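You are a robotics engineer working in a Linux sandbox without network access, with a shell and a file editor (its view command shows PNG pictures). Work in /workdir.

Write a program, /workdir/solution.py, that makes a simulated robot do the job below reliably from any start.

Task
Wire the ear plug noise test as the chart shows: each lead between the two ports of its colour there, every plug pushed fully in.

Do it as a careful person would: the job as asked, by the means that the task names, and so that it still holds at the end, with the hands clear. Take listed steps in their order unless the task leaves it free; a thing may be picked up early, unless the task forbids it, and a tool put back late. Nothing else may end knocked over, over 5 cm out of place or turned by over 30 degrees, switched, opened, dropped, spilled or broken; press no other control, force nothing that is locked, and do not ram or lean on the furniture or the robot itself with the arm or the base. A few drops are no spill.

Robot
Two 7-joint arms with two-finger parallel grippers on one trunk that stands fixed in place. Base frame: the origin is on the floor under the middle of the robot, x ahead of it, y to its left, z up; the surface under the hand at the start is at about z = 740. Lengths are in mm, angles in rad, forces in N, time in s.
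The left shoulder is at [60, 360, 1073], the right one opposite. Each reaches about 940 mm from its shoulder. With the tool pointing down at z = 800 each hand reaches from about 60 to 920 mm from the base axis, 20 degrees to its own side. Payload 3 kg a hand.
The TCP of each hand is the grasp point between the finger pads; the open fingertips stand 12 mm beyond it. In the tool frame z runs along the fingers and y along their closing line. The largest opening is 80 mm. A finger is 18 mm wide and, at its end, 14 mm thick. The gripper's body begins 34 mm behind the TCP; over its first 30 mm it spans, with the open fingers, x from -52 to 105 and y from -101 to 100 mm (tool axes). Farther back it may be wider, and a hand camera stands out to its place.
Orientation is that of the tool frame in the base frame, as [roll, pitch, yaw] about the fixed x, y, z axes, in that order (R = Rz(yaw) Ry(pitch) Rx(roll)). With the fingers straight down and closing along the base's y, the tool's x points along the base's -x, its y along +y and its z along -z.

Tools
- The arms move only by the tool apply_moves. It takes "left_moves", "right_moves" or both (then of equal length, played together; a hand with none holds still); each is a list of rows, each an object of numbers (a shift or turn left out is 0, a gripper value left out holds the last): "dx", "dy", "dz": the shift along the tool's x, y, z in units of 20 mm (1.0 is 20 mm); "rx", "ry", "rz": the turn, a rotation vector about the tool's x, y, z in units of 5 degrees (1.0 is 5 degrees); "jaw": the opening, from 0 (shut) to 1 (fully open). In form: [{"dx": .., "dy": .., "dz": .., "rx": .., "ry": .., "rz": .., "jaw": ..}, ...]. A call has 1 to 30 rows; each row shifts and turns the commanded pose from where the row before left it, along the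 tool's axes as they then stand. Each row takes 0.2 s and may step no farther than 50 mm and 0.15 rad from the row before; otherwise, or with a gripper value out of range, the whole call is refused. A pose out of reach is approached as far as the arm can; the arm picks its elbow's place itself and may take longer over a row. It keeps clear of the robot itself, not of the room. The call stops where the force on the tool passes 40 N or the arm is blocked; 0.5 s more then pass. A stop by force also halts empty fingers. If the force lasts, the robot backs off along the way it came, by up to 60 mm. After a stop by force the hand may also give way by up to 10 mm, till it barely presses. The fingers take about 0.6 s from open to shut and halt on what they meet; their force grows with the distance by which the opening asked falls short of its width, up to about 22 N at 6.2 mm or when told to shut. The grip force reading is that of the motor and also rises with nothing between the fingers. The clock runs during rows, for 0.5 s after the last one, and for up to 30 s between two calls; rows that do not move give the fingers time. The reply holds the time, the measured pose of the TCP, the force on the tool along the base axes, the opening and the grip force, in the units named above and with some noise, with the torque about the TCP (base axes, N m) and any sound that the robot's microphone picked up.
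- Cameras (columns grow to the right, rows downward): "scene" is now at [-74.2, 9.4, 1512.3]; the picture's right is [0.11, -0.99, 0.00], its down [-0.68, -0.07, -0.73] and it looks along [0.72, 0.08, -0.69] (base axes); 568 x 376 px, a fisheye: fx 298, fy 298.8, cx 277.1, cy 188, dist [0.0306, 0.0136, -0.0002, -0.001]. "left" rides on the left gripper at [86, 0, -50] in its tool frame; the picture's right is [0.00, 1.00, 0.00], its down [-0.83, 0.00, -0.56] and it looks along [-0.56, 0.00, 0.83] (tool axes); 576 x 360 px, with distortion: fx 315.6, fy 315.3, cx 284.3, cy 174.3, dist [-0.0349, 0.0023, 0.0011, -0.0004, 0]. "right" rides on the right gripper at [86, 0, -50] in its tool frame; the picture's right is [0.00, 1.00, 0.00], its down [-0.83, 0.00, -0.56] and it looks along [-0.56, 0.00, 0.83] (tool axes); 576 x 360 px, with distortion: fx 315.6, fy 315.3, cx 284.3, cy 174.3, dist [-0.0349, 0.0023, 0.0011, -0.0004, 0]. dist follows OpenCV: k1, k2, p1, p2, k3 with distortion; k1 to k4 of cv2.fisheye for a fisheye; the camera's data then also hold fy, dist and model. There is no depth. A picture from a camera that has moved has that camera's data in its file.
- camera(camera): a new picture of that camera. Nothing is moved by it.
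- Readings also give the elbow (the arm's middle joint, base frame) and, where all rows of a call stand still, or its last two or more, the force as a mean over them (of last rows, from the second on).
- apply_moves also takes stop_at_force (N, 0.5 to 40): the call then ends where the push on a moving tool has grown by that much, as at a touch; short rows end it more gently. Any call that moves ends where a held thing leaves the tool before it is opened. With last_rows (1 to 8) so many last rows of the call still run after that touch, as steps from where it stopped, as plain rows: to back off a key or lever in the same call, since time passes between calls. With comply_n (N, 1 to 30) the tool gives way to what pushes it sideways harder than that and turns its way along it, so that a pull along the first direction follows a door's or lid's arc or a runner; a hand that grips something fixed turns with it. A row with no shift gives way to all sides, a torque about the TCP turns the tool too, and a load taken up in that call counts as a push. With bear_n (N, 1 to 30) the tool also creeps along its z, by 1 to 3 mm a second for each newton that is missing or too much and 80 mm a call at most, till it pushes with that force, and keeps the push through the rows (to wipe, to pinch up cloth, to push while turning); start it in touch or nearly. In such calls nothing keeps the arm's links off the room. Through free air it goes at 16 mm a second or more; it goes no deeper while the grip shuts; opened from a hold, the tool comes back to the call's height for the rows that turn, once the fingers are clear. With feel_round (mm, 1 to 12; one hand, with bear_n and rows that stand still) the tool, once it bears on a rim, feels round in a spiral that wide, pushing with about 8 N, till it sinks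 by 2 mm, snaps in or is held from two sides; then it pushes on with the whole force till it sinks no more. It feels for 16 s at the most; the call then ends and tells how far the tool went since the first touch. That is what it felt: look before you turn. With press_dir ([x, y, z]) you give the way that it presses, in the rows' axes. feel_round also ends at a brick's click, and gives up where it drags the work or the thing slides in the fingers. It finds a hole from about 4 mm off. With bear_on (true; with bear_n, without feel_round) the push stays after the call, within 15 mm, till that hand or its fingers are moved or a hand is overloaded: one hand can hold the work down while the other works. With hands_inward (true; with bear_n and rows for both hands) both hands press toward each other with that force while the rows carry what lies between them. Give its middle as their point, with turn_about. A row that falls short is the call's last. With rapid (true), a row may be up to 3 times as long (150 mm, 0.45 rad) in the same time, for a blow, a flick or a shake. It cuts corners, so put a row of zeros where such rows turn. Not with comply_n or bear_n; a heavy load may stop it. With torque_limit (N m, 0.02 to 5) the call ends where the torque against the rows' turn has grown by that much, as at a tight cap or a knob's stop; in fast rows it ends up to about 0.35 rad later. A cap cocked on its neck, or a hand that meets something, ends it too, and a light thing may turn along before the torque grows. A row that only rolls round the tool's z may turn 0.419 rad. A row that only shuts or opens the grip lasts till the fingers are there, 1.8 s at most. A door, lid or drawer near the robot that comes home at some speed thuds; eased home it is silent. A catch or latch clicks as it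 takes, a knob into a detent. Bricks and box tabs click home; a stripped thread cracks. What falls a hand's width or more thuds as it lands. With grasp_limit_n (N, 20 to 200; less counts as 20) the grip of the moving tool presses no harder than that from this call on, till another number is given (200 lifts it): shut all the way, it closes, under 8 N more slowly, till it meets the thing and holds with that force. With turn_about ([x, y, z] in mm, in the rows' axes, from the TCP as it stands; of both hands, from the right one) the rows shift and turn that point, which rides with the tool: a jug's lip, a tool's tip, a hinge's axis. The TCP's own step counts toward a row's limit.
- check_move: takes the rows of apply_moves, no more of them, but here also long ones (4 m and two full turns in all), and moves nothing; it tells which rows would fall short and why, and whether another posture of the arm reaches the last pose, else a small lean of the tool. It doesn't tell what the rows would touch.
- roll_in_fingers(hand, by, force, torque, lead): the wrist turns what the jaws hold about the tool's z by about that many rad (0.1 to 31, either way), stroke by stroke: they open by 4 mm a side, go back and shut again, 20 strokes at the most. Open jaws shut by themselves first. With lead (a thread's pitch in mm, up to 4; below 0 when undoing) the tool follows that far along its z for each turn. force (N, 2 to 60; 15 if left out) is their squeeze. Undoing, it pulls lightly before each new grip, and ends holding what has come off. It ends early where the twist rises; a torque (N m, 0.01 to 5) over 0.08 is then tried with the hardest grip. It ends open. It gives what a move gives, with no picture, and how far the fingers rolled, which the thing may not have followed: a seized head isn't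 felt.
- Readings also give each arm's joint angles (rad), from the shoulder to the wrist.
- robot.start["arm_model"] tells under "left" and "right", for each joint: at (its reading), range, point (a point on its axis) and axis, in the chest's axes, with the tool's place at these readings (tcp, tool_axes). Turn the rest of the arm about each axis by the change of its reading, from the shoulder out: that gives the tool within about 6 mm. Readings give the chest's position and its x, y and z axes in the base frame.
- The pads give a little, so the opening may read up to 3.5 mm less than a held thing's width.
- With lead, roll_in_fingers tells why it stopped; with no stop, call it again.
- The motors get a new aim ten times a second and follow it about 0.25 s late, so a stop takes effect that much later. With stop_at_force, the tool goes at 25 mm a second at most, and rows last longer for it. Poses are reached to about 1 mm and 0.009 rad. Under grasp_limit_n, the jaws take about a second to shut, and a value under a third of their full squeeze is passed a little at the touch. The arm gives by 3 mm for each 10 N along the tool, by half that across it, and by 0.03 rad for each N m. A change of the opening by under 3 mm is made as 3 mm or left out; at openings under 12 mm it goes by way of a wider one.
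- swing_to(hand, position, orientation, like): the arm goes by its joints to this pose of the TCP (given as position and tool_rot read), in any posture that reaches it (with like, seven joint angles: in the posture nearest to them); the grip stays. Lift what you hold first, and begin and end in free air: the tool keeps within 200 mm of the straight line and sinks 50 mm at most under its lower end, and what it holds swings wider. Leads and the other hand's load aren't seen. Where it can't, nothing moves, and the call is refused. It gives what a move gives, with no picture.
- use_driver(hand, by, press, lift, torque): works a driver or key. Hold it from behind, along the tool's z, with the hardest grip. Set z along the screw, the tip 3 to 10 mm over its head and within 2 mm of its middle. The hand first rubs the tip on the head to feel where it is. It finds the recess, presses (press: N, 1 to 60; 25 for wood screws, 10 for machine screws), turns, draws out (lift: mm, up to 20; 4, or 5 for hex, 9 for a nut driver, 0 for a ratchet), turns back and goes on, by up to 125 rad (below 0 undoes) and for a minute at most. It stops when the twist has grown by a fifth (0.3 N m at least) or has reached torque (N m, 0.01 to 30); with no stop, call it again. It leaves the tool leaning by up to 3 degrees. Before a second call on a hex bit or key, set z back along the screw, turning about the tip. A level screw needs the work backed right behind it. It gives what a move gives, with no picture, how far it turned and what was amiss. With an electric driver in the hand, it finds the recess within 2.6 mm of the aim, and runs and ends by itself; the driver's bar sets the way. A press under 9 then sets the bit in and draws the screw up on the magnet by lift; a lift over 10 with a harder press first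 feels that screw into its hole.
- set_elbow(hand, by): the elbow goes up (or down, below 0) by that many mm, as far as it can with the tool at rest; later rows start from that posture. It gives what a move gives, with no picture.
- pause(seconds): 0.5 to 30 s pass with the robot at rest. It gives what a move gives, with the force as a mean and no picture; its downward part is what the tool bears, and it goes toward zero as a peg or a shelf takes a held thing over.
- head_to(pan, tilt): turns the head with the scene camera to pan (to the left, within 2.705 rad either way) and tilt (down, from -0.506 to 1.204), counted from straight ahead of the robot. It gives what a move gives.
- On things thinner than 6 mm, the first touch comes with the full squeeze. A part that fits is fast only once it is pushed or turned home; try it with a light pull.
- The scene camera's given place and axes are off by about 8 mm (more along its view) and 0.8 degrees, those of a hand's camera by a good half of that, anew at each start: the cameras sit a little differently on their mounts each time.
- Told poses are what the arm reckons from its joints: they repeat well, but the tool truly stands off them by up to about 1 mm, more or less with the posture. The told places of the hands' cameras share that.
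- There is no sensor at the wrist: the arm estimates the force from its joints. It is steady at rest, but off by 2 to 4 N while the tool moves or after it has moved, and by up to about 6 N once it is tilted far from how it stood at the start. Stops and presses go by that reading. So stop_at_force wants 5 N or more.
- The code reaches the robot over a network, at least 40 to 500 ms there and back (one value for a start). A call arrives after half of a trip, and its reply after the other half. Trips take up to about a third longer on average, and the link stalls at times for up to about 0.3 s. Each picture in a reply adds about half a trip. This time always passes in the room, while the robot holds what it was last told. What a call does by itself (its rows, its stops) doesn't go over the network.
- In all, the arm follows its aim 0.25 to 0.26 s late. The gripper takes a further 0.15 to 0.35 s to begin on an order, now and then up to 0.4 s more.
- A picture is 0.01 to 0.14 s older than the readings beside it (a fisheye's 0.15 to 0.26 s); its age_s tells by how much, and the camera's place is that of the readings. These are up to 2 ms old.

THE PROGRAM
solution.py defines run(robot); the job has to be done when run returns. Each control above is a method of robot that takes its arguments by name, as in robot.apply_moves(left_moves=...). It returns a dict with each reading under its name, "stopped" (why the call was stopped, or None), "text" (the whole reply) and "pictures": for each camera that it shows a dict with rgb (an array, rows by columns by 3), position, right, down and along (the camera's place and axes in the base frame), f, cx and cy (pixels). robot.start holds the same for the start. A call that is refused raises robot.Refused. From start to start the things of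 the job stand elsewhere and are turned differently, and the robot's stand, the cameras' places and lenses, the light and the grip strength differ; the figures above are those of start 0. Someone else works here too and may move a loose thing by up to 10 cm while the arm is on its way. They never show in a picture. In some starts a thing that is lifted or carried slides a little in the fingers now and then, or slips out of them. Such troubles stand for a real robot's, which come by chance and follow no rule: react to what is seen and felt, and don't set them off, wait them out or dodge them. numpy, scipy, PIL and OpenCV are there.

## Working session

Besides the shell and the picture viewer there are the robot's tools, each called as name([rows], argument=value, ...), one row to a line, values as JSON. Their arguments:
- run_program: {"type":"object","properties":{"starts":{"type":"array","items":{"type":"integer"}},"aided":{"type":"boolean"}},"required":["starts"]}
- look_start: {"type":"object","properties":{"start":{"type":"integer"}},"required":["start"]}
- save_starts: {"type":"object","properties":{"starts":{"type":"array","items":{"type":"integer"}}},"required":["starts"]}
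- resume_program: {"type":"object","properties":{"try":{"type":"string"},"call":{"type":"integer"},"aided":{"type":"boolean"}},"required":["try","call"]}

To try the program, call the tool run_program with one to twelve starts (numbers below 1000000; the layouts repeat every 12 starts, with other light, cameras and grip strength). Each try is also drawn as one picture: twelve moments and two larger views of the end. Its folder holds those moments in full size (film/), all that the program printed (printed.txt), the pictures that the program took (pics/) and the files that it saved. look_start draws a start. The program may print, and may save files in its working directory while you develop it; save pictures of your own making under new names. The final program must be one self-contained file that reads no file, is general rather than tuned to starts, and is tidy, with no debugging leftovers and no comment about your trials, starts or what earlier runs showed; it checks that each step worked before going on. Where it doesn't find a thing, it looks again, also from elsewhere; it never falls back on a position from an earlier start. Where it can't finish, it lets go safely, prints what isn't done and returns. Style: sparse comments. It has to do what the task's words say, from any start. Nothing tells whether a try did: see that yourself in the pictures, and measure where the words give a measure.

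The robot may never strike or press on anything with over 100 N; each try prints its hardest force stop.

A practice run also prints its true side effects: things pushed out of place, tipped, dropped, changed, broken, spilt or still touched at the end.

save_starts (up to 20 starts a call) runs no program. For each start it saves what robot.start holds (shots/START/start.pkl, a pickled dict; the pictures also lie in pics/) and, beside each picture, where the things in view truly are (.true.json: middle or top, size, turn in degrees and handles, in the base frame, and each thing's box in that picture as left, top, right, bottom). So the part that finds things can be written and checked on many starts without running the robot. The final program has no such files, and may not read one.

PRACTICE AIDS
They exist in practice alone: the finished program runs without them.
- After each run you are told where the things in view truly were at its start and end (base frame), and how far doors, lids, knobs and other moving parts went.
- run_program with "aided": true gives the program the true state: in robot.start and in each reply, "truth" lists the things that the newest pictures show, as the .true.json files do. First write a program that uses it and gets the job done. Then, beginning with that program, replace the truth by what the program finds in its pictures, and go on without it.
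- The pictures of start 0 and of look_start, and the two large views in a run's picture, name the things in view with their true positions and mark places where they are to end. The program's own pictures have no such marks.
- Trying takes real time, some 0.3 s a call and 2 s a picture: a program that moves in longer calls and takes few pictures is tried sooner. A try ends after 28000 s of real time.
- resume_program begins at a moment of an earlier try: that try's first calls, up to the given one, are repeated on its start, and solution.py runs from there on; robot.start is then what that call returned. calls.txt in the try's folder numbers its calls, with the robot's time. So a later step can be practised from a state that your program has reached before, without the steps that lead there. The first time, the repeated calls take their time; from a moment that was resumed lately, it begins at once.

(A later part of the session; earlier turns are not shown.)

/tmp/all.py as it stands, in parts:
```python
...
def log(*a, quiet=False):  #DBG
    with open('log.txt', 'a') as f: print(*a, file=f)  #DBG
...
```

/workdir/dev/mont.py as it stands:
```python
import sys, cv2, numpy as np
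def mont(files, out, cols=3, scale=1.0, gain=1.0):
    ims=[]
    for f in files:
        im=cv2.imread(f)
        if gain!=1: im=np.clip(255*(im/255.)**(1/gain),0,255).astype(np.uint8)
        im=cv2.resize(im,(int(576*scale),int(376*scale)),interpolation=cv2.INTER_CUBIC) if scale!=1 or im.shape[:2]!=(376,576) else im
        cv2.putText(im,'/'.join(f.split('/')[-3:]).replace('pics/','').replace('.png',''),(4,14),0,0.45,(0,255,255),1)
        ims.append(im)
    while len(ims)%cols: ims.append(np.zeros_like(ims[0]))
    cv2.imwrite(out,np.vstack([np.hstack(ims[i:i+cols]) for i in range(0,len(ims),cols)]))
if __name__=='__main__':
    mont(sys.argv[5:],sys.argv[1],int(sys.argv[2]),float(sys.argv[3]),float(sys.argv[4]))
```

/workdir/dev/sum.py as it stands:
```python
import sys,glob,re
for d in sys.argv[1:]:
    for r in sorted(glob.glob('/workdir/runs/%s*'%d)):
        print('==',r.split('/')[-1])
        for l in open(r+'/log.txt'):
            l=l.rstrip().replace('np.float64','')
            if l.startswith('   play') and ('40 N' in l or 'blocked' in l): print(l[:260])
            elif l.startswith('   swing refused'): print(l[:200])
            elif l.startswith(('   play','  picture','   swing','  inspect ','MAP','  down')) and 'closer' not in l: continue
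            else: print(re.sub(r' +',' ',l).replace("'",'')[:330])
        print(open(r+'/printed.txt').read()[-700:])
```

```bash
cd /workdir; for s in 110 115 116 108; do echo == $s; grep -n "inspect\|press in\|pushed\|SETBACK\|MAP" runs/037_start$s/log.txt | grep -B7 -A3 "press in" | cut -c1-120 | head -48; done
```

```text
== 110
679:  inspect level meter TONE [-0.5 -1.5  2. ] 0.68
680:  inspect level meter LEFT [ 0. -2.  2.] 0.60
681:  inspect level meter RIGHT [-1.5 -1.   0. ] 0.69
682:  inspect level meter POWER [ 34.  -1. -10.] 0.42
685:  inspect closer level meter POWER [ 34. -22.  -7.] 0.46 False
688:  inspect closer level meter POWER [ 33.5  -9.5 -12. ] 0.45 False
689:MAP map19_survey clock 863.5
690:  press in level meter POWER [ 33.5  -9.5 -12. ]
698:SETBACK the green lead is not in the fingers
710:  inspect test ears LEFT [-1. -1.  0.] 0.64
711:  inspect test ears RIGHT [-0.5 -1.5  0. ] 0.66
712:  inspect level meter TONE [-0.5 -2.5  0. ] 0.68
713:  inspect level meter LEFT [ 0.5 -3.   2. ] 0.59
714:  inspect level meter RIGHT [-1. -1.  0.] 0.68
715:  inspect level meter POWER [34. -1. -8.] 0.42
718:  inspect closer level meter POWER [ 34.  -22.5 -11. ] 0.46 False
721:  inspect closer level meter POWER [ 34.  -9. -13.] 0.46 False
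722:MAP map20_survey clock 897.6
723:  press in level meter POWER [ 34.  -9. -13.]
731:SETBACK the green lead is not in the fingers
743:  inspect test ears LEFT [-1.5 -1.   0. ] 0.63
744:  inspect test ears RIGHT [-1.5 -1.   0. ] 0.66
745:  inspect level meter TONE [-0.5 -1.   2. ] 0.68
746:  inspect level meter LEFT [ 0. -1.  2.] 0.60
747:  inspect level meter RIGHT [-1. -1.  2.] 0.68
748:  inspect level meter POWER [ 34.   -1.5 -12. ] 0.42
751:  inspect closer level meter POWER [ 34. -22.  -9.] 0.47 False
754:  inspect closer level meter POWER [ 34.   -9.5 -12. ] 0.46 False
755:MAP map21_survey clock 931.6
756:  press in level meter POWER [ 34.   -9.5 -12. ]
764:SETBACK the green lead is not in the fingers
776:  inspect test ears LEFT [-1.5 -1.   0. ] 0.63
777:  inspect test ears RIGHT [-1.5 -0.5  0. ] 0.66
778:  inspect level meter TONE [-0.5 -1.   2. ] 0.68
779:  inspect level meter LEFT [ 0.  -1.5  2. ] 0.60
780:  inspect level meter RIGHT [-1. -1.  0.] 0.69
781:  inspect level meter POWER [ 34. -23.  -7.] 0.42
784:  inspect closer level meter POWER [ 34. -22.  -5.] 0.47 False
787:  inspect closer level meter POWER [ 34.   -9.5 -12. ] 0.45 False
788:MAP map22_survey clock 962.8
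789:  press in level meter POWER [ 34.   -9.5 -12. ]
797:SETBACK the green lead is not in the fingers
809:  inspect test ears LEFT [-1.5 -1.   0. ] 0.63
810:  inspect test ears RIGHT [-1.5 -0.5  0. ] 0.66
811:  inspect level meter TONE [-0.5 -1.   2. ] 0.68
812:  inspect level meter LEFT [ 0.  -1.5  2. ] 0.60
813:  inspect level meter RIGHT [-1.5 -1.   2. ] 0.69
814:  inspect level meter POWER [ 34.  -1. -10.] 0.43
== 115
660:  inspect test ears RIGHT [-1.5  0.   0. ] 0.69
661:  inspect level meter LEFT [-1.5  0.   2. ] 0.56
662:  inspect level meter RIGHT [-2.  -0.5  2. ] 0.70
663:  inspect level meter POWER [6.  0.5 0. ] 0.66
666:  inspect closer level meter POWER [ 6. -2.  2.] 0.75 False
669:  inspect closer level meter POWER [6.5 0.  0. ] 0.76 False
670:MAP map19_survey clock 815.4
671:  press in level meter POWER [6.5 0.  0. ]
701:  pushed level meter POWER  slid -2.5 short 0.0 F [-3.   1.  -2.3]
712:  inspect test ears LEFT [-2.  -0.5  2. ] 0.62
713:  inspect test ears RIGHT [-2.  0.  0.] 0.69
714:  inspect level meter LEFT [-2.  -0.5  2. ] 0.57
715:  inspect level meter RIGHT [-2.  -0.5  0. ] 0.71
716:  inspect level meter POWER [ 32.5 -25.   -2. ] 0.49
719:  inspect closer level meter POWER [ 30.  -24.5  -2. ] 0.48 False
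722:  inspect closer level meter POWER [ 30.  -11.5  -5. ] 0.46 False
723:MAP map20_survey clock 864.9
724:  press in level meter POWER [ 30.  -11.5  -5. ]
732:SETBACK the green lead is not in the fingers
744:  inspect test ears LEFT [-2.  -0.5  2. ] 0.62
745:  inspect test ears RIGHT [-2.  0.  2.] 0.70
746:  inspect level meter LEFT [-2.5 -1.5  2. ] 0.57
747:  inspect level meter RIGHT [-2.  -0.5  0. ] 0.71
748:  inspect level meter POWER [ 32.5 -25.   -2. ] 0.50
751:  inspect closer level meter POWER [ 30.  -24.5  -2. ] 0.49 False
754:  inspect closer level meter POWER [ 29.5 -11.5  -7. ] 0.47 False
755:MAP map21_survey clock 894.1
756:  press in level meter POWER [ 29.5 -11.5  -7. ]
764:SETBACK the green lead is not in the fingers
776:  inspect test ears LEFT [-2. -1.  0.] 0.62
777:  inspect test ears RIGHT [-1.5 -0.5  2. ] 0.68
778:  inspect level meter LEFT [-2.  -0.5  2. ] 0.56
779:  inspect level meter RIGHT [-1.5 -1.   0. ] 0.70
780:  inspect level meter POWER [ 32.5 -25.   -2. ] 0.48
783:  inspect closer level meter POWER [ 30. -25.   0.] 0.48 False
786:  inspect closer level meter POWER [ 29.5 -12.   -7. ] 0.48 False
787:MAP map22_survey clock 923.9
788:  press in level meter POWER [ 29.5 -12.   -7. ]
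794:SETBACK the green lead is not in the fingers
806:  inspect test ears LEFT [-2.  -0.5  0. ] 0.63
807:  inspect test ears RIGHT [-2.  -0.5  0. ] 0.70
808:  inspect level meter LEFT [-2.  0.  0.] 0.56
809:  inspect level meter RIGHT [-1.5 -0.5  0. ] 0.71
810:  inspect level meter POWER [ 32.5 -25.5  -4. ] 0.49
813:  inspect closer level meter POWER [ 30.  -24.5  -4. ] 0.48 False
816:  inspect closer level meter POWER [ 30.  -11.5  -5. ] 0.48 False
817:MAP map23_survey clock 952.3
818:  press in level meter POWER [ 30.  -11.5  -5. ]
== 116
587:  inspect test ears RIGHT [-1.5  0.   2. ] 0.71
588:  inspect level meter LEFT [-0.5  0.5  0. ] 0.61
589:  inspect level meter RIGHT [-1.   0.5  2. ] 0.75
590:  inspect level meter POWER [ 4.5  1.  -3. ] 0.66
593:  inspect closer level meter POWER [5. 0. 0.] 0.74 False
596:  inspect closer level meter POWER [ 5.  1. -2.] 0.75 False
597:MAP map15_survey clock 805.3
598:  press in level meter POWER [ 5.  1. -2.]
632:  pushed level meter POWER  slid -1.7 short 0.0 F [-2.8  0.8 -0.3]
643:  inspect test ears LEFT [-2.  0.  2.] 0.71
644:  inspect test ears RIGHT [-1.5  0.   0. ] 0.69
645:  inspect level meter LEFT [-0.5  0.5  0. ] 0.63
646:  inspect level meter RIGHT [-1.   0.5  0. ] 0.74
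647:  inspect level meter POWER [ 5.  1. -3.] 0.66
650:  inspect closer level meter POWER [5. 0. 0.] 0.76 False
653:  inspect closer level meter POWER [ 5.   0.5 -2. ] 0.75 False
654:MAP map16_survey clock 866.0
655:  press in level meter POWER [ 5.   0.5 -2. ]
686:  pushed level meter POWER  slid -2.2 short 0.0 F [-3.9 -0.8 -1.6]
697:  inspect test ears LEFT [-1.5  0.   0. ] 0.68
698:  inspect test ears RIGHT [-1.5 -0.5  0. ] 0.70
699:  inspect level meter LEFT [0.  0.5 0. ] 0.60
700:  inspect level meter RIGHT [-0.5  1.   0. ] 0.74
701:  inspect level meter POWER [ 6.   1.5 -2. ] 0.68
704:  inspect closer level meter POWER [ 5.5 -0.5  0. ] 0.77 False
707:  inspect closer level meter POWER [ 5.5  0.5 -2. ] 0.77 False
708:MAP map17_survey clock 926.1
709:  press in level meter POWER [ 5.5  0.5 -2. ]
743:  pushed level meter POWER  slid -2.0 short 0.0 F [-3.8 -0.3 -1.4]
754:  inspect test ears LEFT [-1.5 -0.5  0. ] 0.70
755:  inspect test ears RIGHT [-1.5  0.   2. ] 0.69
756:  inspect level meter LEFT [-0.5  0.5  0. ] 0.60
757:  inspect level meter RIGHT [-1.   0.5  2. ] 0.74
758:  inspect level meter POWER [ 6.5  1.5 -5. ] 0.67
761:  inspect closer level meter POWER [6.5 0.  0. ] 0.76 False
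764:  inspect closer level meter POWER [ 7.  1. -4.] 0.76 False
765:MAP map18_survey clock 987.1
766:  press in level meter POWER [ 7.  1. -4.]
799:  pushed level meter POWER  slid -1.2 short 0.0 F [-3.5 -0.4 -0.9]
810:  inspect test ears LEFT [-1.  -0.5  0. ] 0.71
811:  inspect test ears RIGHT [-2.  0.  0.] 0.69
812:  inspect level meter LEFT [-1.   0.5  2. ] 0.59
813:  inspect level meter RIGHT [-1.   0.5  0. ] 0.74
814:  inspect level meter POWER [ 34. -24. -20.] 0.49
817:  inspect closer level meter POWER [ 32. -23. -20.] 0.49 False
820:  inspect closer level meter POWER [ 30.5 -11.5 -20. ] 0.44 False
821:MAP map19_survey clock 1047.3
822:  press in level meter POWER [ 30.5 -11.5 -20. ]
== 108
335:MAP map12_close clock 570.0
424:  pushed test ears RIGHT  slid 16.9 short 0.0 F [-1.4  2.1  1.5]
442:  inspect test ears RIGHT [ 1.  -2.5  2. ] 0.50
445:  inspect closer test ears RIGHT [ 1.5 -1.5 -4. ] 0.60 False
448:  inspect closer test ears RIGHT [  2.   2. -20.] 0.56 False
449:  inspect level meter RIGHT [-3. -1.  0.] 0.64
450:MAP map13_survey clock 694.6
451:  press in test ears RIGHT [  2.   2. -20.]
459:SETBACK the red lead is not in the fingers
471:  inspect test ears RIGHT [  8. -25.   8.] 0.24
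476:  inspect closer test ears RIGHT [  7.5 -20.   12. ] 0.26 True
```

```bash
cd /workdir; for s in 110 115 116 108; do echo == $s; python3 dev/sum.py 037_start$s | grep -v "ring off\|push back\|shut in\|inspect closer" | grep -A28 -m1 "$( [ $s = 108 ] && echo 'ears RIGHT back' || echo 'meter POWER back')" | cut -c1-150; done
```

```text
== 110
 grip green -295.0 209.0 -139 skew 0 tilt 31 behind 27 -> level meter POWER back 0
 held [ 1.8 0.6 -0.7] 0.62
 poke 0 0 depth 4.6 side -0.3 up -0.8
 again depth 5.7 True F [-0.4 1.6 -1.5]
 poke 0 -2.5 depth 2.4 side 0.1 up 0.1
 again depth 5.8 False F [-0.1 0.8 0.7]
 push [-4.2 -0.2 -2.6] F [-0.1 0.8 0.7]
 push [-4.3 -0.2 -3.1] F [-5.9 -1.1 -1.8]
 push [-3.9 -0.2 -3.8] F [-15.8 -0.5 0.7]
 push [-3.6 -0.2 -4.2] F [-18.8 -0.9 -0.1]
 rock
 push [-2.1 -0.1 -7.6] F [-17.1 4.4 -5.1]
 push [-2. -0.2 -7.5] F [-23.3 1. -3.6]
 rock
 push [ 0. -0.1 -10.9] F [-15.3 -2.1 -8.7]
 push [ 0.7 -0.1 -11.1] F [-25.7 -1.5 -4.7]
 push [ 2.9 -0.2 -11.5] F [-23.7 -2.2 -3.2]
 push [ 3.4 -0.2 -11.7] F [-35. -4.1 -5.1]
 push [ 5.9 -0.3 -10.6] F [-28.6 -1.3 -3.1]
 push [ 6. -0.3 -10.6] F [-33.4 -2. -1.8]
 pushed level meter POWER slid 6.0 short 0.0 F [-2.7 0.6 1.3]
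 press in level meter POWER [ 33.5 -9.5 -12. ]
SETBACK the green lead is not in the fingers
 press in level meter POWER [ 34. -9. -13.]
SETBACK the green lead is not in the fingers
 press in level meter POWER [ 34. -9.5 -12. ]
SETBACK the green lead is not in the fingers
 press in level meter POWER [ 34. -9.5 -12. ]
SETBACK the green lead is not in the fingers
== 115
 grip green -276.0 140.0 -134 skew 0 tilt 31 behind 27 -> level meter POWER back 0
 held [-2.4 0.7 -0. ] 0.75
 poke 0 0 depth 3.4 side 0.3 up -0.4
 again depth 5.2 True F [-0.2 1.3 -4.1]
 poke 0 -2.5 depth 1.5 side -0.1 up -0.2
 again depth 5.0 False F [-1.1 0.6 -2.5]
 push [-5. -0.1 -2.3] F [-1.1 0.6 -2.5]
 push [-5. -0.1 -2.5] F [-8.2 0.7 0.1]
 push [-4.5 0.2 -3.6] F [-16.8 -0.1 -0.7]
 push [-4.4 0.3 -3.8] F [-18.6 -0.3 0.4]
 rock
 push [-3. 0.3 -6.5] F [-19.7 0.6 -1.8]
 push [-3. 0.3 -6.5] F [-22.4 1.5 -1.5]
 rock
 push [-2. -0.2 -8.3] F [-24. -0.3 -5.4]
 push [-2. -0.2 -8.4] F [-30. -0.9 -2.6]
 rock
 push [-0.7 -0.2 -9.8] F [-23.2 -1.1 -7.1]
 pushed level meter POWER slid -0.7 short 0.0 F [-2.4 0.7 -2.7]
 press in level meter POWER [6.5 0. 0. ]
 push [-8.2 -0.1 -0.6] F [-0.9 -1.9 -2.3]
 push [-8. -0.2 -0.6] F [-9.1 -1.4 -0.4]
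 push [-7.7 -0.3 -0.7] F [-15.4 -1.5 0.4]
 push [-7.1 -0.3 -1.1] F [-19. -1.2 0.7]
 rock
 push [-5.9 -0.5 -2.8] F [-16.7 0. -2.5]
 push [-5.9 -0.5 -2.9] F [-23.8 -0.4 -0.1]
 rock
 push [-4.9 -0.6 -5.3] F [-19.9 -0.4 -2.6]
== 116
 grip green -153.0 145.0 -133 skew 0 tilt 31 behind 27 -> level meter POWER back 0
 held [-2.6 0.2 -1.9] 0.66
 held [-1.5 -0.2 -1.4] 0.63
 poke 0 0 depth 5.1 side 0.1 up -0.4
 again depth 6.1 True F [-1.8 -1.6 -2.2]
 poke 0 -2.5 depth 4.2 side 0.2 up 0.3
 again depth 6.6 False F [-1.1 -2. -2.6]
 push [-3.4 -0.1 -2.1] F [-1.1 -2. -2.6]
 push [-3.4 -0.1 -2.4] F [-9.5 0.2 -0.5]
 push [-2.9 -0.1 -3. ] F [-14.9 -0.5 -0.3]
 push [-2.3 0.2 -4. ] F [-19.2 -2.2 0.5]
 rock
 push [ 0.1 0.1 -5. ] F [-14.4 0.1 -2.8]
 push [ 0.2 0.1 -5.1] F [-21.7 -0.3 -0.2]
 push [ 0.8 0.1 -5.5] F [-22.7 -0. -0.3]
 push [ 1.3 -0. -5.5] F [-23.8 0.3 -1.5]
 push [ 2.6 0.1 -5.6] F [-25.4 0.6 0.1]
 push [ 3.9 0.1 -5.5] F [-27.2 -0.9 0.9]
 push [ 4.2 0.1 -5.6] F [-27.3 -0.1 -0.6]
 pushed level meter POWER slid 4.2 short 0.0 F [-2.3 0.9 -2.7]
 press in level meter POWER [ 5. 1. -2.]
 push [-7.1 0.3 -0.2] F [-0.5 -0.4 -1.2]
 push [-7.1 0.3 -0.1] F [-10.3 -0.2 0.9]
 push [-6.5 0.3 -0.7] F [-17.2 -1. 0.8]
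 push [-6.2 0.3 -1.2] F [-20.1 -0.4 0.6]
 rock
 push [-5.1 -0.1 -2.3] F [-16.8 -0.3 -1.4]
 push [-5.1 -0.1 -2.3] F [-23.2 0.5 -0.2]
 rock
== 108
 grip red 161.0 116.0 51 skew 0 tilt 24 behind 27 -> test ears RIGHT back 0
 held [7.1 1.2 3. ] 0.52
 held [6.6 1. 3.1] 0.53
 held [5.1 1. 3.2] 0.50
 poke 0 0 depth 5.8 side 0.7 up -0.2
 again depth 6.0 True F [-1.8 0.4 0.4]
 poke 0 -2.5 depth 6.3 side 0.4 up -0.4
 push [-23.7 0.4 -2.9] F [ 1. -0. -0.9]
 push [-23.7 0.4 -3.1] F [-7. -0.3 0.4]
 push [-23.5 0.7 -4.6] F [-13.6 -1. -1.2]
 push [-23.4 0.6 -4.9] F [-17.3 -0.6 -1.8]
 push [-22.7 0.6 -6.1] F [-18.1 -1.5 -2.6]
 rock
 push [-20.7 0.9 -7.6] F [-13.8 0.8 -5.1]
 push [-19.1 1.1 -10.2] F [-19. 1.1 -5.6]
 push [-18.2 1.1 -11.6] F [-20.1 0. -5.9]
 push [-17. 1.1 -13.1] F [-20.9 0.4 -6.5]
 push [-15.9 1. -14.6] F [-21.2 0.2 -7.7]
 push [-13.8 1.3 -15.4] F [-19.1 0.7 -7.5]
 push [ -9.7 1.7 -15.5] F [-15.2 2.1 -5.2]
 push [ -7.5 1.8 -16.4] F [-15.9 1.1 -4.3]
 push [ -5.6 1.8 -17.1] F [-17.9 -0.9 -3.3]
 push [ -4. 2. -17.4] F [-16.4 -0.8 -1.7]
 push [ -1.7 2.1 -17.4] F [-17.5 0.2 -2.2]
 push [ 0.8 2.4 -17.3] F [-17.3 -0.3 -0.9]
 push [ 3. 2.3 -16.6] F [-18.2 0.2 -0.4]
 push [ 5.5 2.5 -16.4] F [-17.4 0.4 -0.1]
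 push [ 7.8 2.4 -15.7] F [-17.1 0. 0.3]
 push [ 10.7 2.5 -15.2] F [-16.1 1.9 1.9]
```

```bash
cd /workdir; cat > dev/pokes.py <<'EOF'
import glob,re,sys,numpy as np
rows=[]
for pre in sys.argv[1:]:
  for r in sorted(glob.glob('/workdir/runs/%s*'%pre)):
    cur=None
    for l in open(r+'/log.txt'):
        l=l.strip(); nums=[float(x) for x in re.findall(r'-?\d+\.?\d*',l)]
        if l.startswith('grip '):
            cur=dict(run=r.split('/')[-1].replace('start',''),c=l.split()[1],s=l.split('-> ')[1].split(' back')[0],held=[],pokes=[],push=[],rocks=0,tilt=nums[4],behind=nums[5],out=[]); rows.append(cur)
        elif cur is None: continue
        elif l.startswith('held'): cur['held'].append(nums)
        elif l.startswith('poke'): cur['pokes'].append([nums[0],nums[1],nums[2]])
        elif l.startswith('again'): cur['pokes'][-1].append(nums[0])
        elif l.startswith('push ['): cur['push'].append(nums)
        elif l.startswith('rock'): cur['rocks']+=1
        elif l.startswith('pushed'): cur['out'].append('snap' if 'snap' in l else 'NO')
        elif l.startswith('options') or l.startswith('MAP'): cur=None
for d in sorted(rows,key=lambda d:(d['c'],d['pokes'][0][2] if d['pokes'] else -99)):
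    if not d['pokes']: continue
    if len(d['pokes'])==1 and d['out']==['snap'] and d['rocks']==0 and 'all' not in sys.argv: continue
    P=np.array([p[:3] for p in d['push']]) if d['push'] else np.zeros((1,3))
    print('%-8s %-6s %-10s t%d held %5.1f %4.1f %4.1f | %s | rocks %d z %.1f y %.1f %s'%(d['run'],d['c'],d['s'][-10:],d['tilt'],*d['held'][0][:3],'  '.join('(%g,%g) '%tuple(p[:2])+'>'.join('%.1f'%x for x in p[2:]) for p in d['pokes']),d['rocks'],P[:,2].min(),np.abs(P[:,1]).max(),' '.join(d['out'])))
print(len([d for d in rows if d['pokes']]))
EOF
python3 dev/pokes.py 031 037
```

```text
037_116  blue   meter LEFT t24 held  -1.2 -0.3  2.3 | (0,0) -2.2>-1.4  (0,-2.5) 4.8>5.1  (0,2.5) -3.8>-3.6  (0,-5) -1.5>3.9 | rocks 4 z -5.2 y 1.0 NO snap
037_117  blue    ears LEFT t31 held   1.2  0.5 -0.8 | (0,0) -1.7>-1.7  (0,-2.5) 0.7>6.9 | rocks 1 z -2.6 y 0.5 snap
037_108  blue    ears LEFT t31 held  -2.2  1.3  0.5 | (0,0) -0.9>-0.9  (0,-2.5) 0.7>7.0 | rocks 1 z -3.2 y 0.3 snap
031_101  blue    ears LEFT t31 held  -4.1  0.9  2.5 | (0,0) 1.2>1.7  (0,-2.5) -0.0>0.0  (0,2.5) 7.6 | rocks 1 z -0.5 y 0.8 snap
031_107  blue   meter LEFT t31 held  -2.2  2.0  0.1 | (0,0) 2.9>9.5 | rocks 0 z -0.6 y 0.6 NO snap
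037_111  blue   meter LEFT t31 held   9.3 -1.8  2.0 | (0,0) 3.2>3.3  (0,-2.5) 3.9>10.8 | rocks 2 z -3.5 y 5.7 NO
031_96   blue   meter LEFT t31 held  -3.9 -1.0 -0.5 | (0,0) 5.7>9.8 | rocks 0 z -1.9 y 0.6 NO snap
031_103  blue    ears LEFT t31 held  -3.0 -1.4  0.9 | (0,0) 6.8 | rocks 0 z -1.8 y 8.3 NO
031_105  blue    ears LEFT t31 held  -1.1  1.3 -0.6 | (0,0) 7.2 | rocks 1 z -0.4 y 0.7 snap
031_106  blue    ears LEFT t31 held   9.5 -1.0  1.1 | (0,0) 7.8 | rocks 1 z -0.7 y 1.6 snap
037_109  blue   meter LEFT t31 held  -0.9  0.6 -0.9 | (0,0) 7.8 | rocks 0 z -0.3 y 0.4 NO snap
037_112  blue    ears LEFT t31 held  -1.3 -0.5  0.1 | (0,0) 7.8 | rocks 1 z -0.9 y 0.7 snap
037_115  blue   meter LEFT t31 held   4.0  0.8 -0.9 | (0,0) 8.0 | rocks 1 z -1.7 y 0.6 snap
031_88   blue   meter LEFT t31 held  -1.0  0.7  0.1 | (0,0) 8.3 | rocks 0 z 0.0 y 0.6 NO snap
037_115  blue    ears LEFT t31 held   0.1  0.6 -0.8 | (0,0) 8.4 | rocks 1 z -2.4 y 0.7 snap
031_92   blue    ears LEFT t31 held   1.4  0.8  0.5 | (0,0) 8.5 | rocks 1 z -0.8 y 0.7 snap
037_112  blue   meter LEFT t31 held  -1.0 -0.5 -0.3 | (0,0) 8.6 | rocks 1 z -1.5 y 0.4 NO snap
037_111  green  pack POWER t31 held  22.1 -1.7  1.2 | (0,0) -1.2>2.1 | rocks 1 z -0.8 y 0.3 snap
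031_103  green  pack POWER t31 held  -1.2 -1.2  1.6 | (0,0) 0.3>0.9  (0,-2.5) -1.0>0.8 | rocks 3 z -5.3 y 0.3 NO snap
037_114  green  eter POWER t31 held  -6.1 -0.4  3.1 | (0,0) 0.3>1.8  (0,-2.5) -1.9>-1.9  (0,2.5) -0.9>2.1 | rocks 0 z 1.1 y 0.7 snap
031_102  green  pack POWER t31 held  -0.8  0.2 -1.6 | (0,0) 1.0>1.0  (0,-2.5) 1.3>4.4 | rocks 3 z -8.8 y 0.8 NO snap
031_106  green  pack POWER t31 held  -2.9 -0.6  3.1 | (0,0) 1.3>2.6  (0,-2.5) 2.6>2.6  (0,2.5) 0.5>0.5  (0,-5) 0.8>0.9  (2.2,-1.2) 2.7>2.9  (-2.2,-1.2) 0.3>0.3  (2.2,1.2) 1.9>2.5  (-2.2,1.2) 0.2>0.2  (2.2,-3.7) 1.8>3.1  (-2.2,-3.7) 0.6>0.6  (0,5) 1.2>1.2  (0,-7.5) 1.1>1.1 | rocks 0 z 0.0 y 0.0 
031_107  green  pack POWER t31 held   1.9  1.7 -1.9 | (0,0) 1.3>1.2  (0,-2.5) 1.4>4.6 | rocks 0 z -3.4 y 0.4 snap
037_117  green  pack POWER t31 held  -0.3  0.4  1.3 | (0,0) 1.9>3.3  (0,-2.5) 0.2>1.6  (0,2.5) -0.4>-0.4  (0,-5) -0.3>-0.2  (2.2,-1.2) 0.3>4.0 | rocks 1 z -1.6 y 1.3 snap
037_111  green  eter POWER t31 held  12.6 -1.7 -0.9 | (0,0) 2.2>2.3  (0,-2.5) 4.5>6.5 | rocks 1 z -3.9 y 0.3 snap
037_117  green  eter POWER t31 held  -0.2  0.3  0.3 | (0,0) 2.8>3.5  (0,-2.5) -0.2>-0.4  (0,2.5) -0.4>-0.3  (0,-5) -0.2>-0.3  (2.2,-1.2) -0.1>0.6  (-2.2,-1.2) 0.5>4.0 | rocks 0 z -1.5 y 0.2 snap
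037_115  green  eter POWER t31 held  -2.4  0.7 -0.0 | (0,0) 3.4>5.2  (0,-2.5) 1.5>5.0 | rocks 3 z -9.8 y 0.3 NO
031_98   green  pack POWER t31 held  -3.8  0.9  2.9 | (0,0) 3.6>4.1  (0,-2.5) 0.2>0.2  (0,2.5) 0.8>4.4 | rocks 0 z 0.9 y 0.5 snap
037_109  green  pack POWER t31 held   0.9  0.6  0.4 | (0,0) 3.6>4.3  (0,-2.5) 0.6>0.6  (0,2.5) 2.6>4.9 | rocks 0 z 1.7 y 0.3 snap
037_110  green  eter POWER t31 held   1.8  0.6 -0.7 | (0,0) 4.6>5.7  (0,-2.5) 2.4>5.8 | rocks 2 z -11.7 y 0.3 NO
031_88   green  pack POWER t31 held  -1.0  1.1  1.6 | (0,0) 4.7>5.3  (0,-2.5) 1.5>4.6 | rocks 0 z -1.4 y 0.3 snap
037_116  green  eter POWER t31 held  -2.6  0.2 -1.9 | (0,0) 5.1>6.1  (0,-2.5) 4.2>6.6 | rocks 1 z -5.6 y 0.2 NO
037_108  red    ears RIGHT t24 held  -5.4  1.2  2.5 | (0,0) -1.0>6.3 | rocks 1 z -0.8 y 0.4 snap
037_110  red    eter RIGHT t31 held  -0.1  1.1 -0.7 | (0,0) -0.2>7.1 | rocks 0 z -0.4 y 0.7 NO snap
037_118  red    eter RIGHT t31 held  -1.0  0.3 -1.0 | (0,0) 0.3>7.1 | rocks 0 z -0.2 y 0.6 NO snap
031_106  red    eter RIGHT t31 held  -3.9 -0.7  1.5 | (0,0) 1.7>5.1 | rocks 1 z -1.9 y 1.8 NO snap
037_108  red    eter RIGHT t31 held  12.6  1.2  0.7 | (0,0) 2.1>8.8 | rocks 1 z -1.0 y 0.8 snap
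037_109  red    eter RIGHT t31 held  10.2  0.6 -2.1 | (0,0) 2.3>2.4  (0,-2.5) 2.4>2.5  (0,2.5) 2.7>2.7  (0,-5) 2.9>10.7 | rocks 1 z -5.4 y 0.9 snap
031_96   red    eter RIGHT t31 held  -1.2 -0.7 -0.1 | (0,0) 2.6>2.9  (0,-2.5) 2.2>2.9  (0,2.5) 1.8>1.5  (0,-5) 1.3>1.4  (2.2,-1.2) 1.5>2.5  (-2.2,-1.2) 8.2 | rocks 0 z -0.6 y 0.9 snap
037_108  red    ears RIGHT t31 held   7.1  1.0 -0.0 | (0,0) 2.8>3.3  (0,-2.5) 3.5>4.4  (0,2.5) 5.0>5.3  (0,-5) 6.9 | rocks 0 z -7.4 y 2.4 NO
031_107  red    eter RIGHT t31 held   0.8  2.0 -0.9 | (0,0) 3.8>10.4 | rocks 0 z -0.8 y 0.3 NO snap
037_116  red    eter RIGHT t31 held  -6.7  0.1 -1.1 | (0,0) 4.5>11.2 | rocks 0 z -0.8 y 0.3 NO snap
037_117  red    ears RIGHT t31 held   1.9  0.6 -0.0 | (0,0) 5.0>10.0 | rocks 1 z -0.8 y 0.7 snap
037_108  red    ears RIGHT t24 held   7.1  1.2  3.0 | (0,0) 5.8>6.0  (0,-2.5) 6.3 | rocks 1 z -17.4 y 2.5 NO
031_101  red    eter RIGHT t24 held  -6.2  1.7  2.6 | (0,0) 6.9 | rocks 1 z -0.1 y 0.2 NO snap
031_98   red    eter RIGHT t31 held  -2.8  0.1  1.0 | (0,0) 7.3 | rocks 1 z -0.2 y 0.6 NO snap
037_113  red    ears RIGHT t31 held   0.3 -1.8  0.5 | (0,0) 7.4 | rocks 2 z -0.8 y 4.5 snap
037_110  red    ears RIGHT t24 held  -6.2  1.2  1.2 | (0,0) 7.7 | rocks 1 z -0.6 y 0.7 snap
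031_105  red    eter RIGHT t31 held  -3.5  0.8 -0.0 | (0,0) 7.9 | rocks 0 z -0.5 y 0.5 NO snap
031_106  red    ears RIGHT t31 held   4.4 -1.0  0.5 | (0,0) 7.9 | rocks 1 z -0.7 y 1.3 snap
031_102  red    eter RIGHT t31 held  11.7 -0.3  1.5 | (0,0) 8.0 | rocks 1 z -1.5 y 0.7 snap
037_112  red    ears RIGHT t31 held  -0.0 -0.7 -0.7 | (0,0) 8.2 | rocks 1 z -1.8 y 0.4 snap
031_103  red    eter RIGHT t31 held  -3.5 -1.7  1.0 | (0,0) 8.3 | rocks 1 z -1.2 y 0.6 NO snap
037_111  red    eter RIGHT t31 held   3.1 -1.2 -0.2 | (0,0) 8.3 | rocks 2 z -0.8 y 5.2 NO
037_114  red    eter RIGHT t24 held  -6.5 -0.7  1.8 | (0,0) 8.5 | rocks 1 z -0.1 y 0.5 NO snap
031_92   yellow aker INPUT t31 held  -3.2  0.5  1.7 | (0,0) -1.2>-1.2  (0,-2.5) 2.7>3.4  (0,2.5) -1.0>-0.9  (0,-5) -1.0>0.0  (2.2,-1.2) -1.1>-1.1  (-2.2,-1.2) -0.5>6.1 | rocks 1 z -1.6 y 0.7 snap
037_117  yellow meter TONE t31 held   2.8  0.8 -1.4 | (0,0) -1.2>-1.2  (0,-2.5) 0.0>6.0 | rocks 1 z -4.0 y 0.9 snap
037_116  yellow aker INPUT t31 held  -6.2 -0.3  1.7 | (0,0) -1.1>4.8 | rocks 1 z -1.5 y 0.6 snap
031_103  yellow aker INPUT t31 held  -1.1 -1.7  1.7 | (0,0) -0.1>6.1 | rocks 1 z -1.0 y 0.6 snap
031_106  yellow aker INPUT t31 held  -3.0 -0.9  0.8 | (0,0) 0.1>3.9 | rocks 2 z -0.6 y 2.1 snap
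037_110  yellow meter TONE t31 held   1.4  0.4 -1.0 | (0,0) 0.4>0.5  (0,-2.5) 1.3>4.6 | rocks 2 z -4.1 y 0.2 snap
037_113  yellow aker INPUT t31 held  -3.7 -2.5  0.4 | (0,0) 0.4>1.0  (0,-2.5) -2.3>0.6 | rocks 3 z -1.6 y 2.9 NO
037_116  yellow meter TONE t31 held  -7.0 -0.5  0.2 | (0,0) 2.3>7.3 | rocks 0 z -0.2 y 0.3 NO snap
037_112  yellow aker INPUT t31 held  -1.8 -0.8 -0.1 | (0,0) 6.1 | rocks 1 z -1.7 y 0.4 snap
037_115  yellow aker INPUT t31 held  -0.6  0.6  0.7 | (0,0) 6.5 | rocks 1 z -0.5 y 0.6 snap
180
```

```bash
cd /workdir; python3 dev/pokes.py 031 037 all | grep green | grep "rocks 0" | cut -c1-120
```

```text
031_103  green  eter POWER t31 held  -5.0 -2.2  1.0 | (0,0) 0.2>2.2 | rocks 0 z -0.2 y 0.3 snap
037_114  green  eter POWER t31 held  -6.1 -0.4  3.1 | (0,0) 0.3>1.8  (0,-2.5) -1.9>-1.9  (0,2.5) -0.9>2.1 | rocks 0 z 1.
037_115  green  eter POWER t31 held   1.9  0.2 -1.5 | (0,0) 0.8>3.4 | rocks 0 z -1.2 y 0.4 snap
031_106  green  eter POWER t31 held  -5.8 -0.6  1.6 | (0,0) 0.9>4.1 | rocks 0 z -0.6 y 1.6 snap
037_108  green  pack POWER t31 held  -1.0  1.5  1.2 | (0,0) 0.9>3.5 | rocks 0 z -0.4 y 0.3 snap
031_101  green  eter POWER t31 held   1.6  1.0 -0.0 | (0,0) 1.0>4.8 | rocks 0 z 0.4 y 0.7 snap
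031_106  green  pack POWER t31 held  -2.9 -0.6  3.1 | (0,0) 1.3>2.6  (0,-2.5) 2.6>2.6  (0,2.5) 0.5>0.5  (0,-5) 0.8>0.9  
031_107  green  pack POWER t31 held   1.9  1.7 -1.9 | (0,0) 1.3>1.2  (0,-2.5) 1.4>4.6 | rocks 0 z -3.4 y 0.4 snap
031_101  green  pack POWER t31 held  -3.4  0.7 -0.4 | (0,0) 1.5>5.5 | rocks 0 z -0.3 y 0.3 snap
037_113  green  eter POWER t31 held   2.8 -1.8  1.0 | (0,0) 1.5>3.6 | rocks 0 z -0.5 y 0.9 snap
037_116  green  pack POWER t31 held   0.6 -0.1 -1.0 | (0,0) 1.8>6.0 | rocks 0 z -1.4 y 0.1 snap
031_88   green  eter POWER t31 held   1.2  0.8  0.5 | (0,0) 2.0>4.4 | rocks 0 z -0.5 y 0.2 snap
031_92   green  eter POWER t31 held   1.9  0.6  1.0 | (0,0) 2.0>4.6 | rocks 0 z -1.1 y 0.4 snap
037_118  green  pack POWER t31 held  -1.4  0.4 -0.7 | (0,0) 2.0>4.2 | rocks 0 z -0.5 y 0.1 snap
037_110  green  eter POWER t31 held  -3.0  1.2  0.0 | (0,0) 2.2>5.4 | rocks 0 z -0.1 y 0.7 snap
037_115  green  pack POWER t31 held  -3.9  0.9 -0.5 | (0,0) 2.3>4.2 | rocks 0 z -0.9 y 0.1 snap
031_102  green  eter POWER t31 held  -2.1  0.6  0.2 | (0,0) 2.5>4.7 | rocks 0 z -0.8 y 0.6 snap
037_108  green  eter POWER t31 held   0.3  1.4  0.7 | (0,0) 2.5>4.4 | rocks 0 z -0.4 y 0.7 snap
031_105  green  eter POWER t31 held   0.9  0.7  0.9 | (0,0) 2.6>5.2 | rocks 0 z 0.0 y 0.4 snap
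037_113  green  pack POWER t31 held  -4.6 -1.8  0.1 | (0,0) 2.6>5.6 | rocks 0 z -0.2 y 0.7 snap
037_116  green  eter POWER t31 held  -1.5 -0.2  4.0 | (0,0) 2.7>5.0 | rocks 0 z 0.4 y 0.1 snap
037_118  green  eter POWER t31 held  -1.1  0.6 -2.0 | (0,0) 2.7>4.9 | rocks 0 z 0.0 y 0.3 snap
037_112  green  pack POWER t31 held  -2.1 -0.6  1.0 | (0,0) 2.8>4.8 | rocks 0 z 0.1 y 0.4 snap
037_117  green  eter POWER t31 held  -0.2  0.3  0.3 | (0,0) 2.8>3.5  (0,-2.5) -0.2>-0.4  (0,2.5) -0.4>-0.3  (0,-5) -0.2>
037_110  green  pack POWER t31 held  -4.3  0.9 -0.1 | (0,0) 2.9>5.7 | rocks 0 z -0.5 y 0.2 snap
031_105  green  pack POWER t31 held  -3.2  1.4  0.3 | (0,0) 3.0>5.4 | rocks 0 z -0.6 y 0.9 snap
037_109  green  eter POWER t31 held  -1.2  0.4 -0.6 | (0,0) 3.0>5.4 | rocks 0 z -0.1 y 0.3 snap
031_107  green  eter POWER t31 held  -1.1  1.9 -0.2 | (0,0) 3.2>5.5 | rocks 0 z -0.1 y 0.5 snap
031_106  green  pack POWER t31 held   0.8 -1.0  0.7 | (0,0) 3.3>5.4 | rocks 0 z 0.1 y 0.8 snap
031_92   green  pack POWER t31 held  -2.2  0.6  1.1 | (0,0) 3.3>5.5 | rocks 0 z -0.5 y 0.2 snap
031_98   green  pack POWER t31 held  -3.8  0.9  2.9 | (0,0) 3.6>4.1  (0,-2.5) 0.2>0.2  (0,2.5) 0.8>4.4 | rocks 0 z 0.9 y
037_109  green  pack POWER t31 held   0.9  0.6  0.4 | (0,0) 3.6>4.3  (0,-2.5) 0.6>0.6  (0,2.5) 2.6>4.9 | rocks 0 z 1.7 y
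031_98   green  eter POWER t31 held  -1.4  0.4  2.4 | (0,0) 3.7>6.3 | rocks 0 z -0.1 y 0.1 snap
037_114  green  pack POWER t31 held  -1.6 -0.4  0.2 | (0,0) 3.7>6.0 | rocks 0 z -0.2 y 0.1 snap
037_112  green  eter POWER t31 held  -1.0 -0.5 -0.1 | (0,0) 4.1>6.4 | rocks 0 z 0.0 y 0.2 snap
031_87   green  pack POWER t31 held   9.8  1.2  0.9 | (0,0) 4.4>6.7 | rocks 0 z -1.4 y 0.5 snap
031_88   green  pack POWER t31 held  -1.0  1.1  1.6 | (0,0) 4.7>5.3  (0,-2.5) 1.5>4.6 | rocks 0 z -1.4 y 0.3 snap
031_87   green  eter POWER t31 held  11.0  0.6 -0.2 | (0,0) 5.5 | rocks 0 z -0.4 y 0.8 snap
```

```bash
cd /workdir; cat dev/pics.py; awk 'NR>=535 && NR<=812' runs/037_start116/log.txt | grep -n "picture\|pushed\|press in\|grip green\|poke" | cut -c1-80 | tr '\n' ';'
```

```text
import sys,glob,subprocess
# pics.py run cols scale gain n...
r=glob.glob('/workdir/runs/%s*'%sys.argv[1])[0]
fs=[f for f in sorted(glob.glob(r+'/pics/*.png'),key=lambda f:int(f.split('/')[-1].split('_')[0])) if not f.split('/')[-1].startswith('000')]
sel=[fs[int(a)-1] if a.isdigit() else glob.glob(r+'/map%02d*.jpg'%int(a[1:]))[0] for a in sys.argv[5:]]
subprocess.run(['python3','/workdir/dev/mont.py','/tmp/m.png']+sys.argv[2:5]+sel)
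1:  picture 66 left;8:  poke 0 0 depth 5.1 side 0.1 up -0.4;14:  poke 0 -2.5 depth 4.2 side 0.2 up 0.3;41:  pushed level meter POWER  slid 4.2 short 0.0 F [-2.3  0.9 -2.7];44:  picture 67 left;47:  picture 68 left;49:  picture 69 left;51:  picture 70 left;58:  picture 71 left;61:  picture 72 left;64:  press in level meter POWER [ 5.  1. -2.];98:  pushed level meter POWER  slid -1.7 short 0.0 F [-2.8  0.8 -0.3];101:  picture 73 left;104:  picture 74 left;106:  picture 75 left;108:  picture 76 left;115:  picture 77 left;118:  picture 78 left;121:  press in level meter POWER [ 5.   0.5 -2. ];152:  pushed level meter POWER  slid -2.2 short 0.0 F [-3.9 -0.8 -1.6];155:  picture 79 left;158:  picture 80 left;160:  picture 81 left;162:  picture 82 left;169:  picture 83 left;172:  picture 84 left;175:  press in level meter POWER [ 5.5  0.5 -2. ];209:  pushed level meter POWER  slid -2.0 short 0.0 F [-3.8 -0.3 -1.4];212:  picture 85 left;215:  picture 86 left;217:  picture 87 left;219:  picture 88 left;226:  picture 89 left;229:  picture 90 left;232:  press in level meter POWER [ 7.  1. -4.];265:  pushed level meter POWER  slid -1.2 short 0.0 F [-3.5 -0.4 -0.9];268:  picture 91 left;271:  picture 92 left;273:  picture 93 left;275:  picture 94 left;
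```

```bash
cd /workdir; python3 dev/pics.py 037_start116 3 1.0 1.5 66 67 71 72 73 85; awk 'NR>=535 && NR<=640' runs/037_start116/log.txt | grep "play" | sed 's/ q \[.*\]//' | cut -c1-130 | head -70
```

```text
   play 3 {'stop_at_force': 9} [580.6 -47.3 791.6] F [-0.8  0.5 -1.7] op 10.6  
   play 1 {} [586.9 -52.9 791.4] F [-1.6  0.6 -2.3] op 10.6  
   play 1 {} [587.  -54.1 791.3] F [-1.5  0.3 -2.3] op 10.6  
   play 13 {'stop_at_force': 6} [594.4 -60.8 790.9] F [-0.7 -1.8 -3.2] op 10.6  stopped in row 13 (left hand): TOUCH; the commande
   play 8 {'stop_at_force': 9} [595.1 -61.5 791.2] F [-2.4  0.1 -2.2] op 10.6  stopped in row 6 (left hand): TOUCH; the commanded 
   play 1 {} [586.6 -54.6 792.3] F [-0.7 -0.9 -2.9] op 10.6  
   play 1 {} [587.2 -54.  789. ] F [-1.2 -0.4 -1.9] op 10.6  
   play 13 {'stop_at_force': 6} [593.8 -60.  789.1] F [-2.7  0.  -3. ] op 10.6  stopped in row 13 (left hand): TOUCH; the commande
   play 7 {'stop_at_force': 9} [595.3 -61.9 789.2] F [-2.2 -0.7 -2.6] op 10.6  stopped in row 7 (left hand): TOUCH; the commanded 
   play 1 {'stop_at_force': 30} [595.3 -62.  788.9] F [-6.6  6.9 -0.5] op 10.6  
   play 1 {'stop_at_force': 30} [595.7 -62.3 788.3] F [-10.9  10.1  -0.3] op 10.6  
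   play 1 {'stop_at_force': 30} [596.3 -62.5 787.3] F [-15.2  12.    0.5] op 10.6  
   play 1 {'stop_at_force': 30} [596.5 -62.8 787. ] F [-14.9  14.7  -0.6] op 10.3  
   play 20 {} [597.9 -64.3 786.3] F [-10.1  10.2  -2.8] op 10.6  
   play 1 {'stop_at_force': 30} [598.  -64.4 786.2] F [-15.6  15.1  -0.2] op 10.6  
   play 1 {'stop_at_force': 30} [598.4 -64.8 785.8] F [-16.1  16.   -0.3] op 10.6  
   play 1 {'stop_at_force': 30} [598.7 -65.2 785.8] F [-16.6  17.   -1.5] op 10.6  
   play 1 {'stop_at_force': 30} [599.7 -66.1 785.7] F [-17.6  18.3   0.1] op 10.6  
   play 1 {'stop_at_force': 30} [600.6 -67.  785.8] F [-19.9  18.5   0.9] op 10.6  
   play 1 {'stop_at_force': 30} [600.8 -67.2 785.7] F [-19.4  19.2  -0.6] op 10.6  
   play 3 {'stop_at_force': 30} [600.9 -67.3 785.5] F [-1.   2.2 -2.7] op 10.6  
   play 1 {} [601.2 -68.2 786.9] F [-0.9  0.3 -1.5] op 22.6  
   play 7 {} [568.3 -36.3 856.5] F [-0.7  0.  -2.1] op 22.6  
   play 5 {} [500.5  33.4 970.8] F [-0.3 -0.3 -1.6] op 22.6  
   play 10 {} [535.5 -59.  915.4] F [-0.1  0.9 -0.8] op 22.6  
   play 2 {} [592.3  -2.2 915.5] F [-0.4  1.4 -1.6] op 22.6  
   play 4 {} [562.6 -25.6 855. ] F [-0.5  0.7 -2.1] op 22.6  
   play 3 {} [580.5 -45.4 813.3] F [-1.8  0.4 -1.1] op 22.6  
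   play 1 {} [581.8 -45.3 813.2] F [-2.   0.2 -1.5] op 22.6  
   play 1 {} [581.1 -44.1 813.1] F [-1.9 -0.4 -1.4] op 22.6  
   play 1 {} [582.  -44.9 813.1] F [-2.1  0.4 -1.4] op 22.6  
   play 12 {'stop_at_force': 8} [593.4 -58.4 784.9] F [-1.2 -0.1 -0.9] op 22.6  
   play 1 {} [594.  -58.  784.9] F [-0.6  0.1 -1.2] op 10.8  
   play 1 {'stop_at_force': 30} [594. -58. 785.] F [-7.2  7.4  0.9] op 10.8  
   play 1 {'stop_at_force': 30} [594.4 -58.4 784.4] F [-12.5  11.8   0.8] op 10.8  
   play 1 {'stop_at_force': 30} [594.6 -58.6 783.9] F [-14.   14.4   0.6] op 10.8  
   play 1 {'stop_at_force': 30} [594.7 -58.8 783.6] F [-14.3  13.7   0.4] op 10.8  
   play 20 {} [595.1 -59.7 782.8] F [-11.7  12.   -1.4] op 11.0  
   play 1 {'stop_at_force': 30} [595.1 -59.7 782.8] F [-15.5  17.3  -0.2] op 11.0  
   play 1 {'stop_at_force': 30} [595.2 -59.8 782.8] F [-18.6  19.7   0.5] op 11.0  
   play 20 {} [595.8 -60.7 782. ] F [-14.4  15.6  -1.2] op 10.8  
   play 1 {'stop_at_force': 30} [595.9 -60.7 782. ] F [-18.   18.5  -0.4] op 10.8  
   play 1 {'stop_at_force': 30} [596.  -60.8 782. ] F [-20.7  20.6   0.6] op 10.8  
   play 1 {'stop_at_force': 30} [596.1 -60.8 781.9] F [-20.7  20.5   0.4] op 10.8  
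   play 20 {} [597.2 -62.3 780.6] F [-15.4  15.8  -0.7] op 11.0  
   play 3 {'stop_at_force': 30} [597.2 -62.3 780.3] F [-1.3  2.6 -0.3] op 11.0  
   play 1 {} [597.6 -63.6 780.3] F [-1.4  0.4 -0.1] op 23.0  
   play 7 {} [566.1 -30.4 850.5] F [-0.7 -0.1 -1.2] op 23.0  
   play 5 {} [502.1  35.7 969. ] F [-0.1  0.7 -1.6] op 23.0  
```

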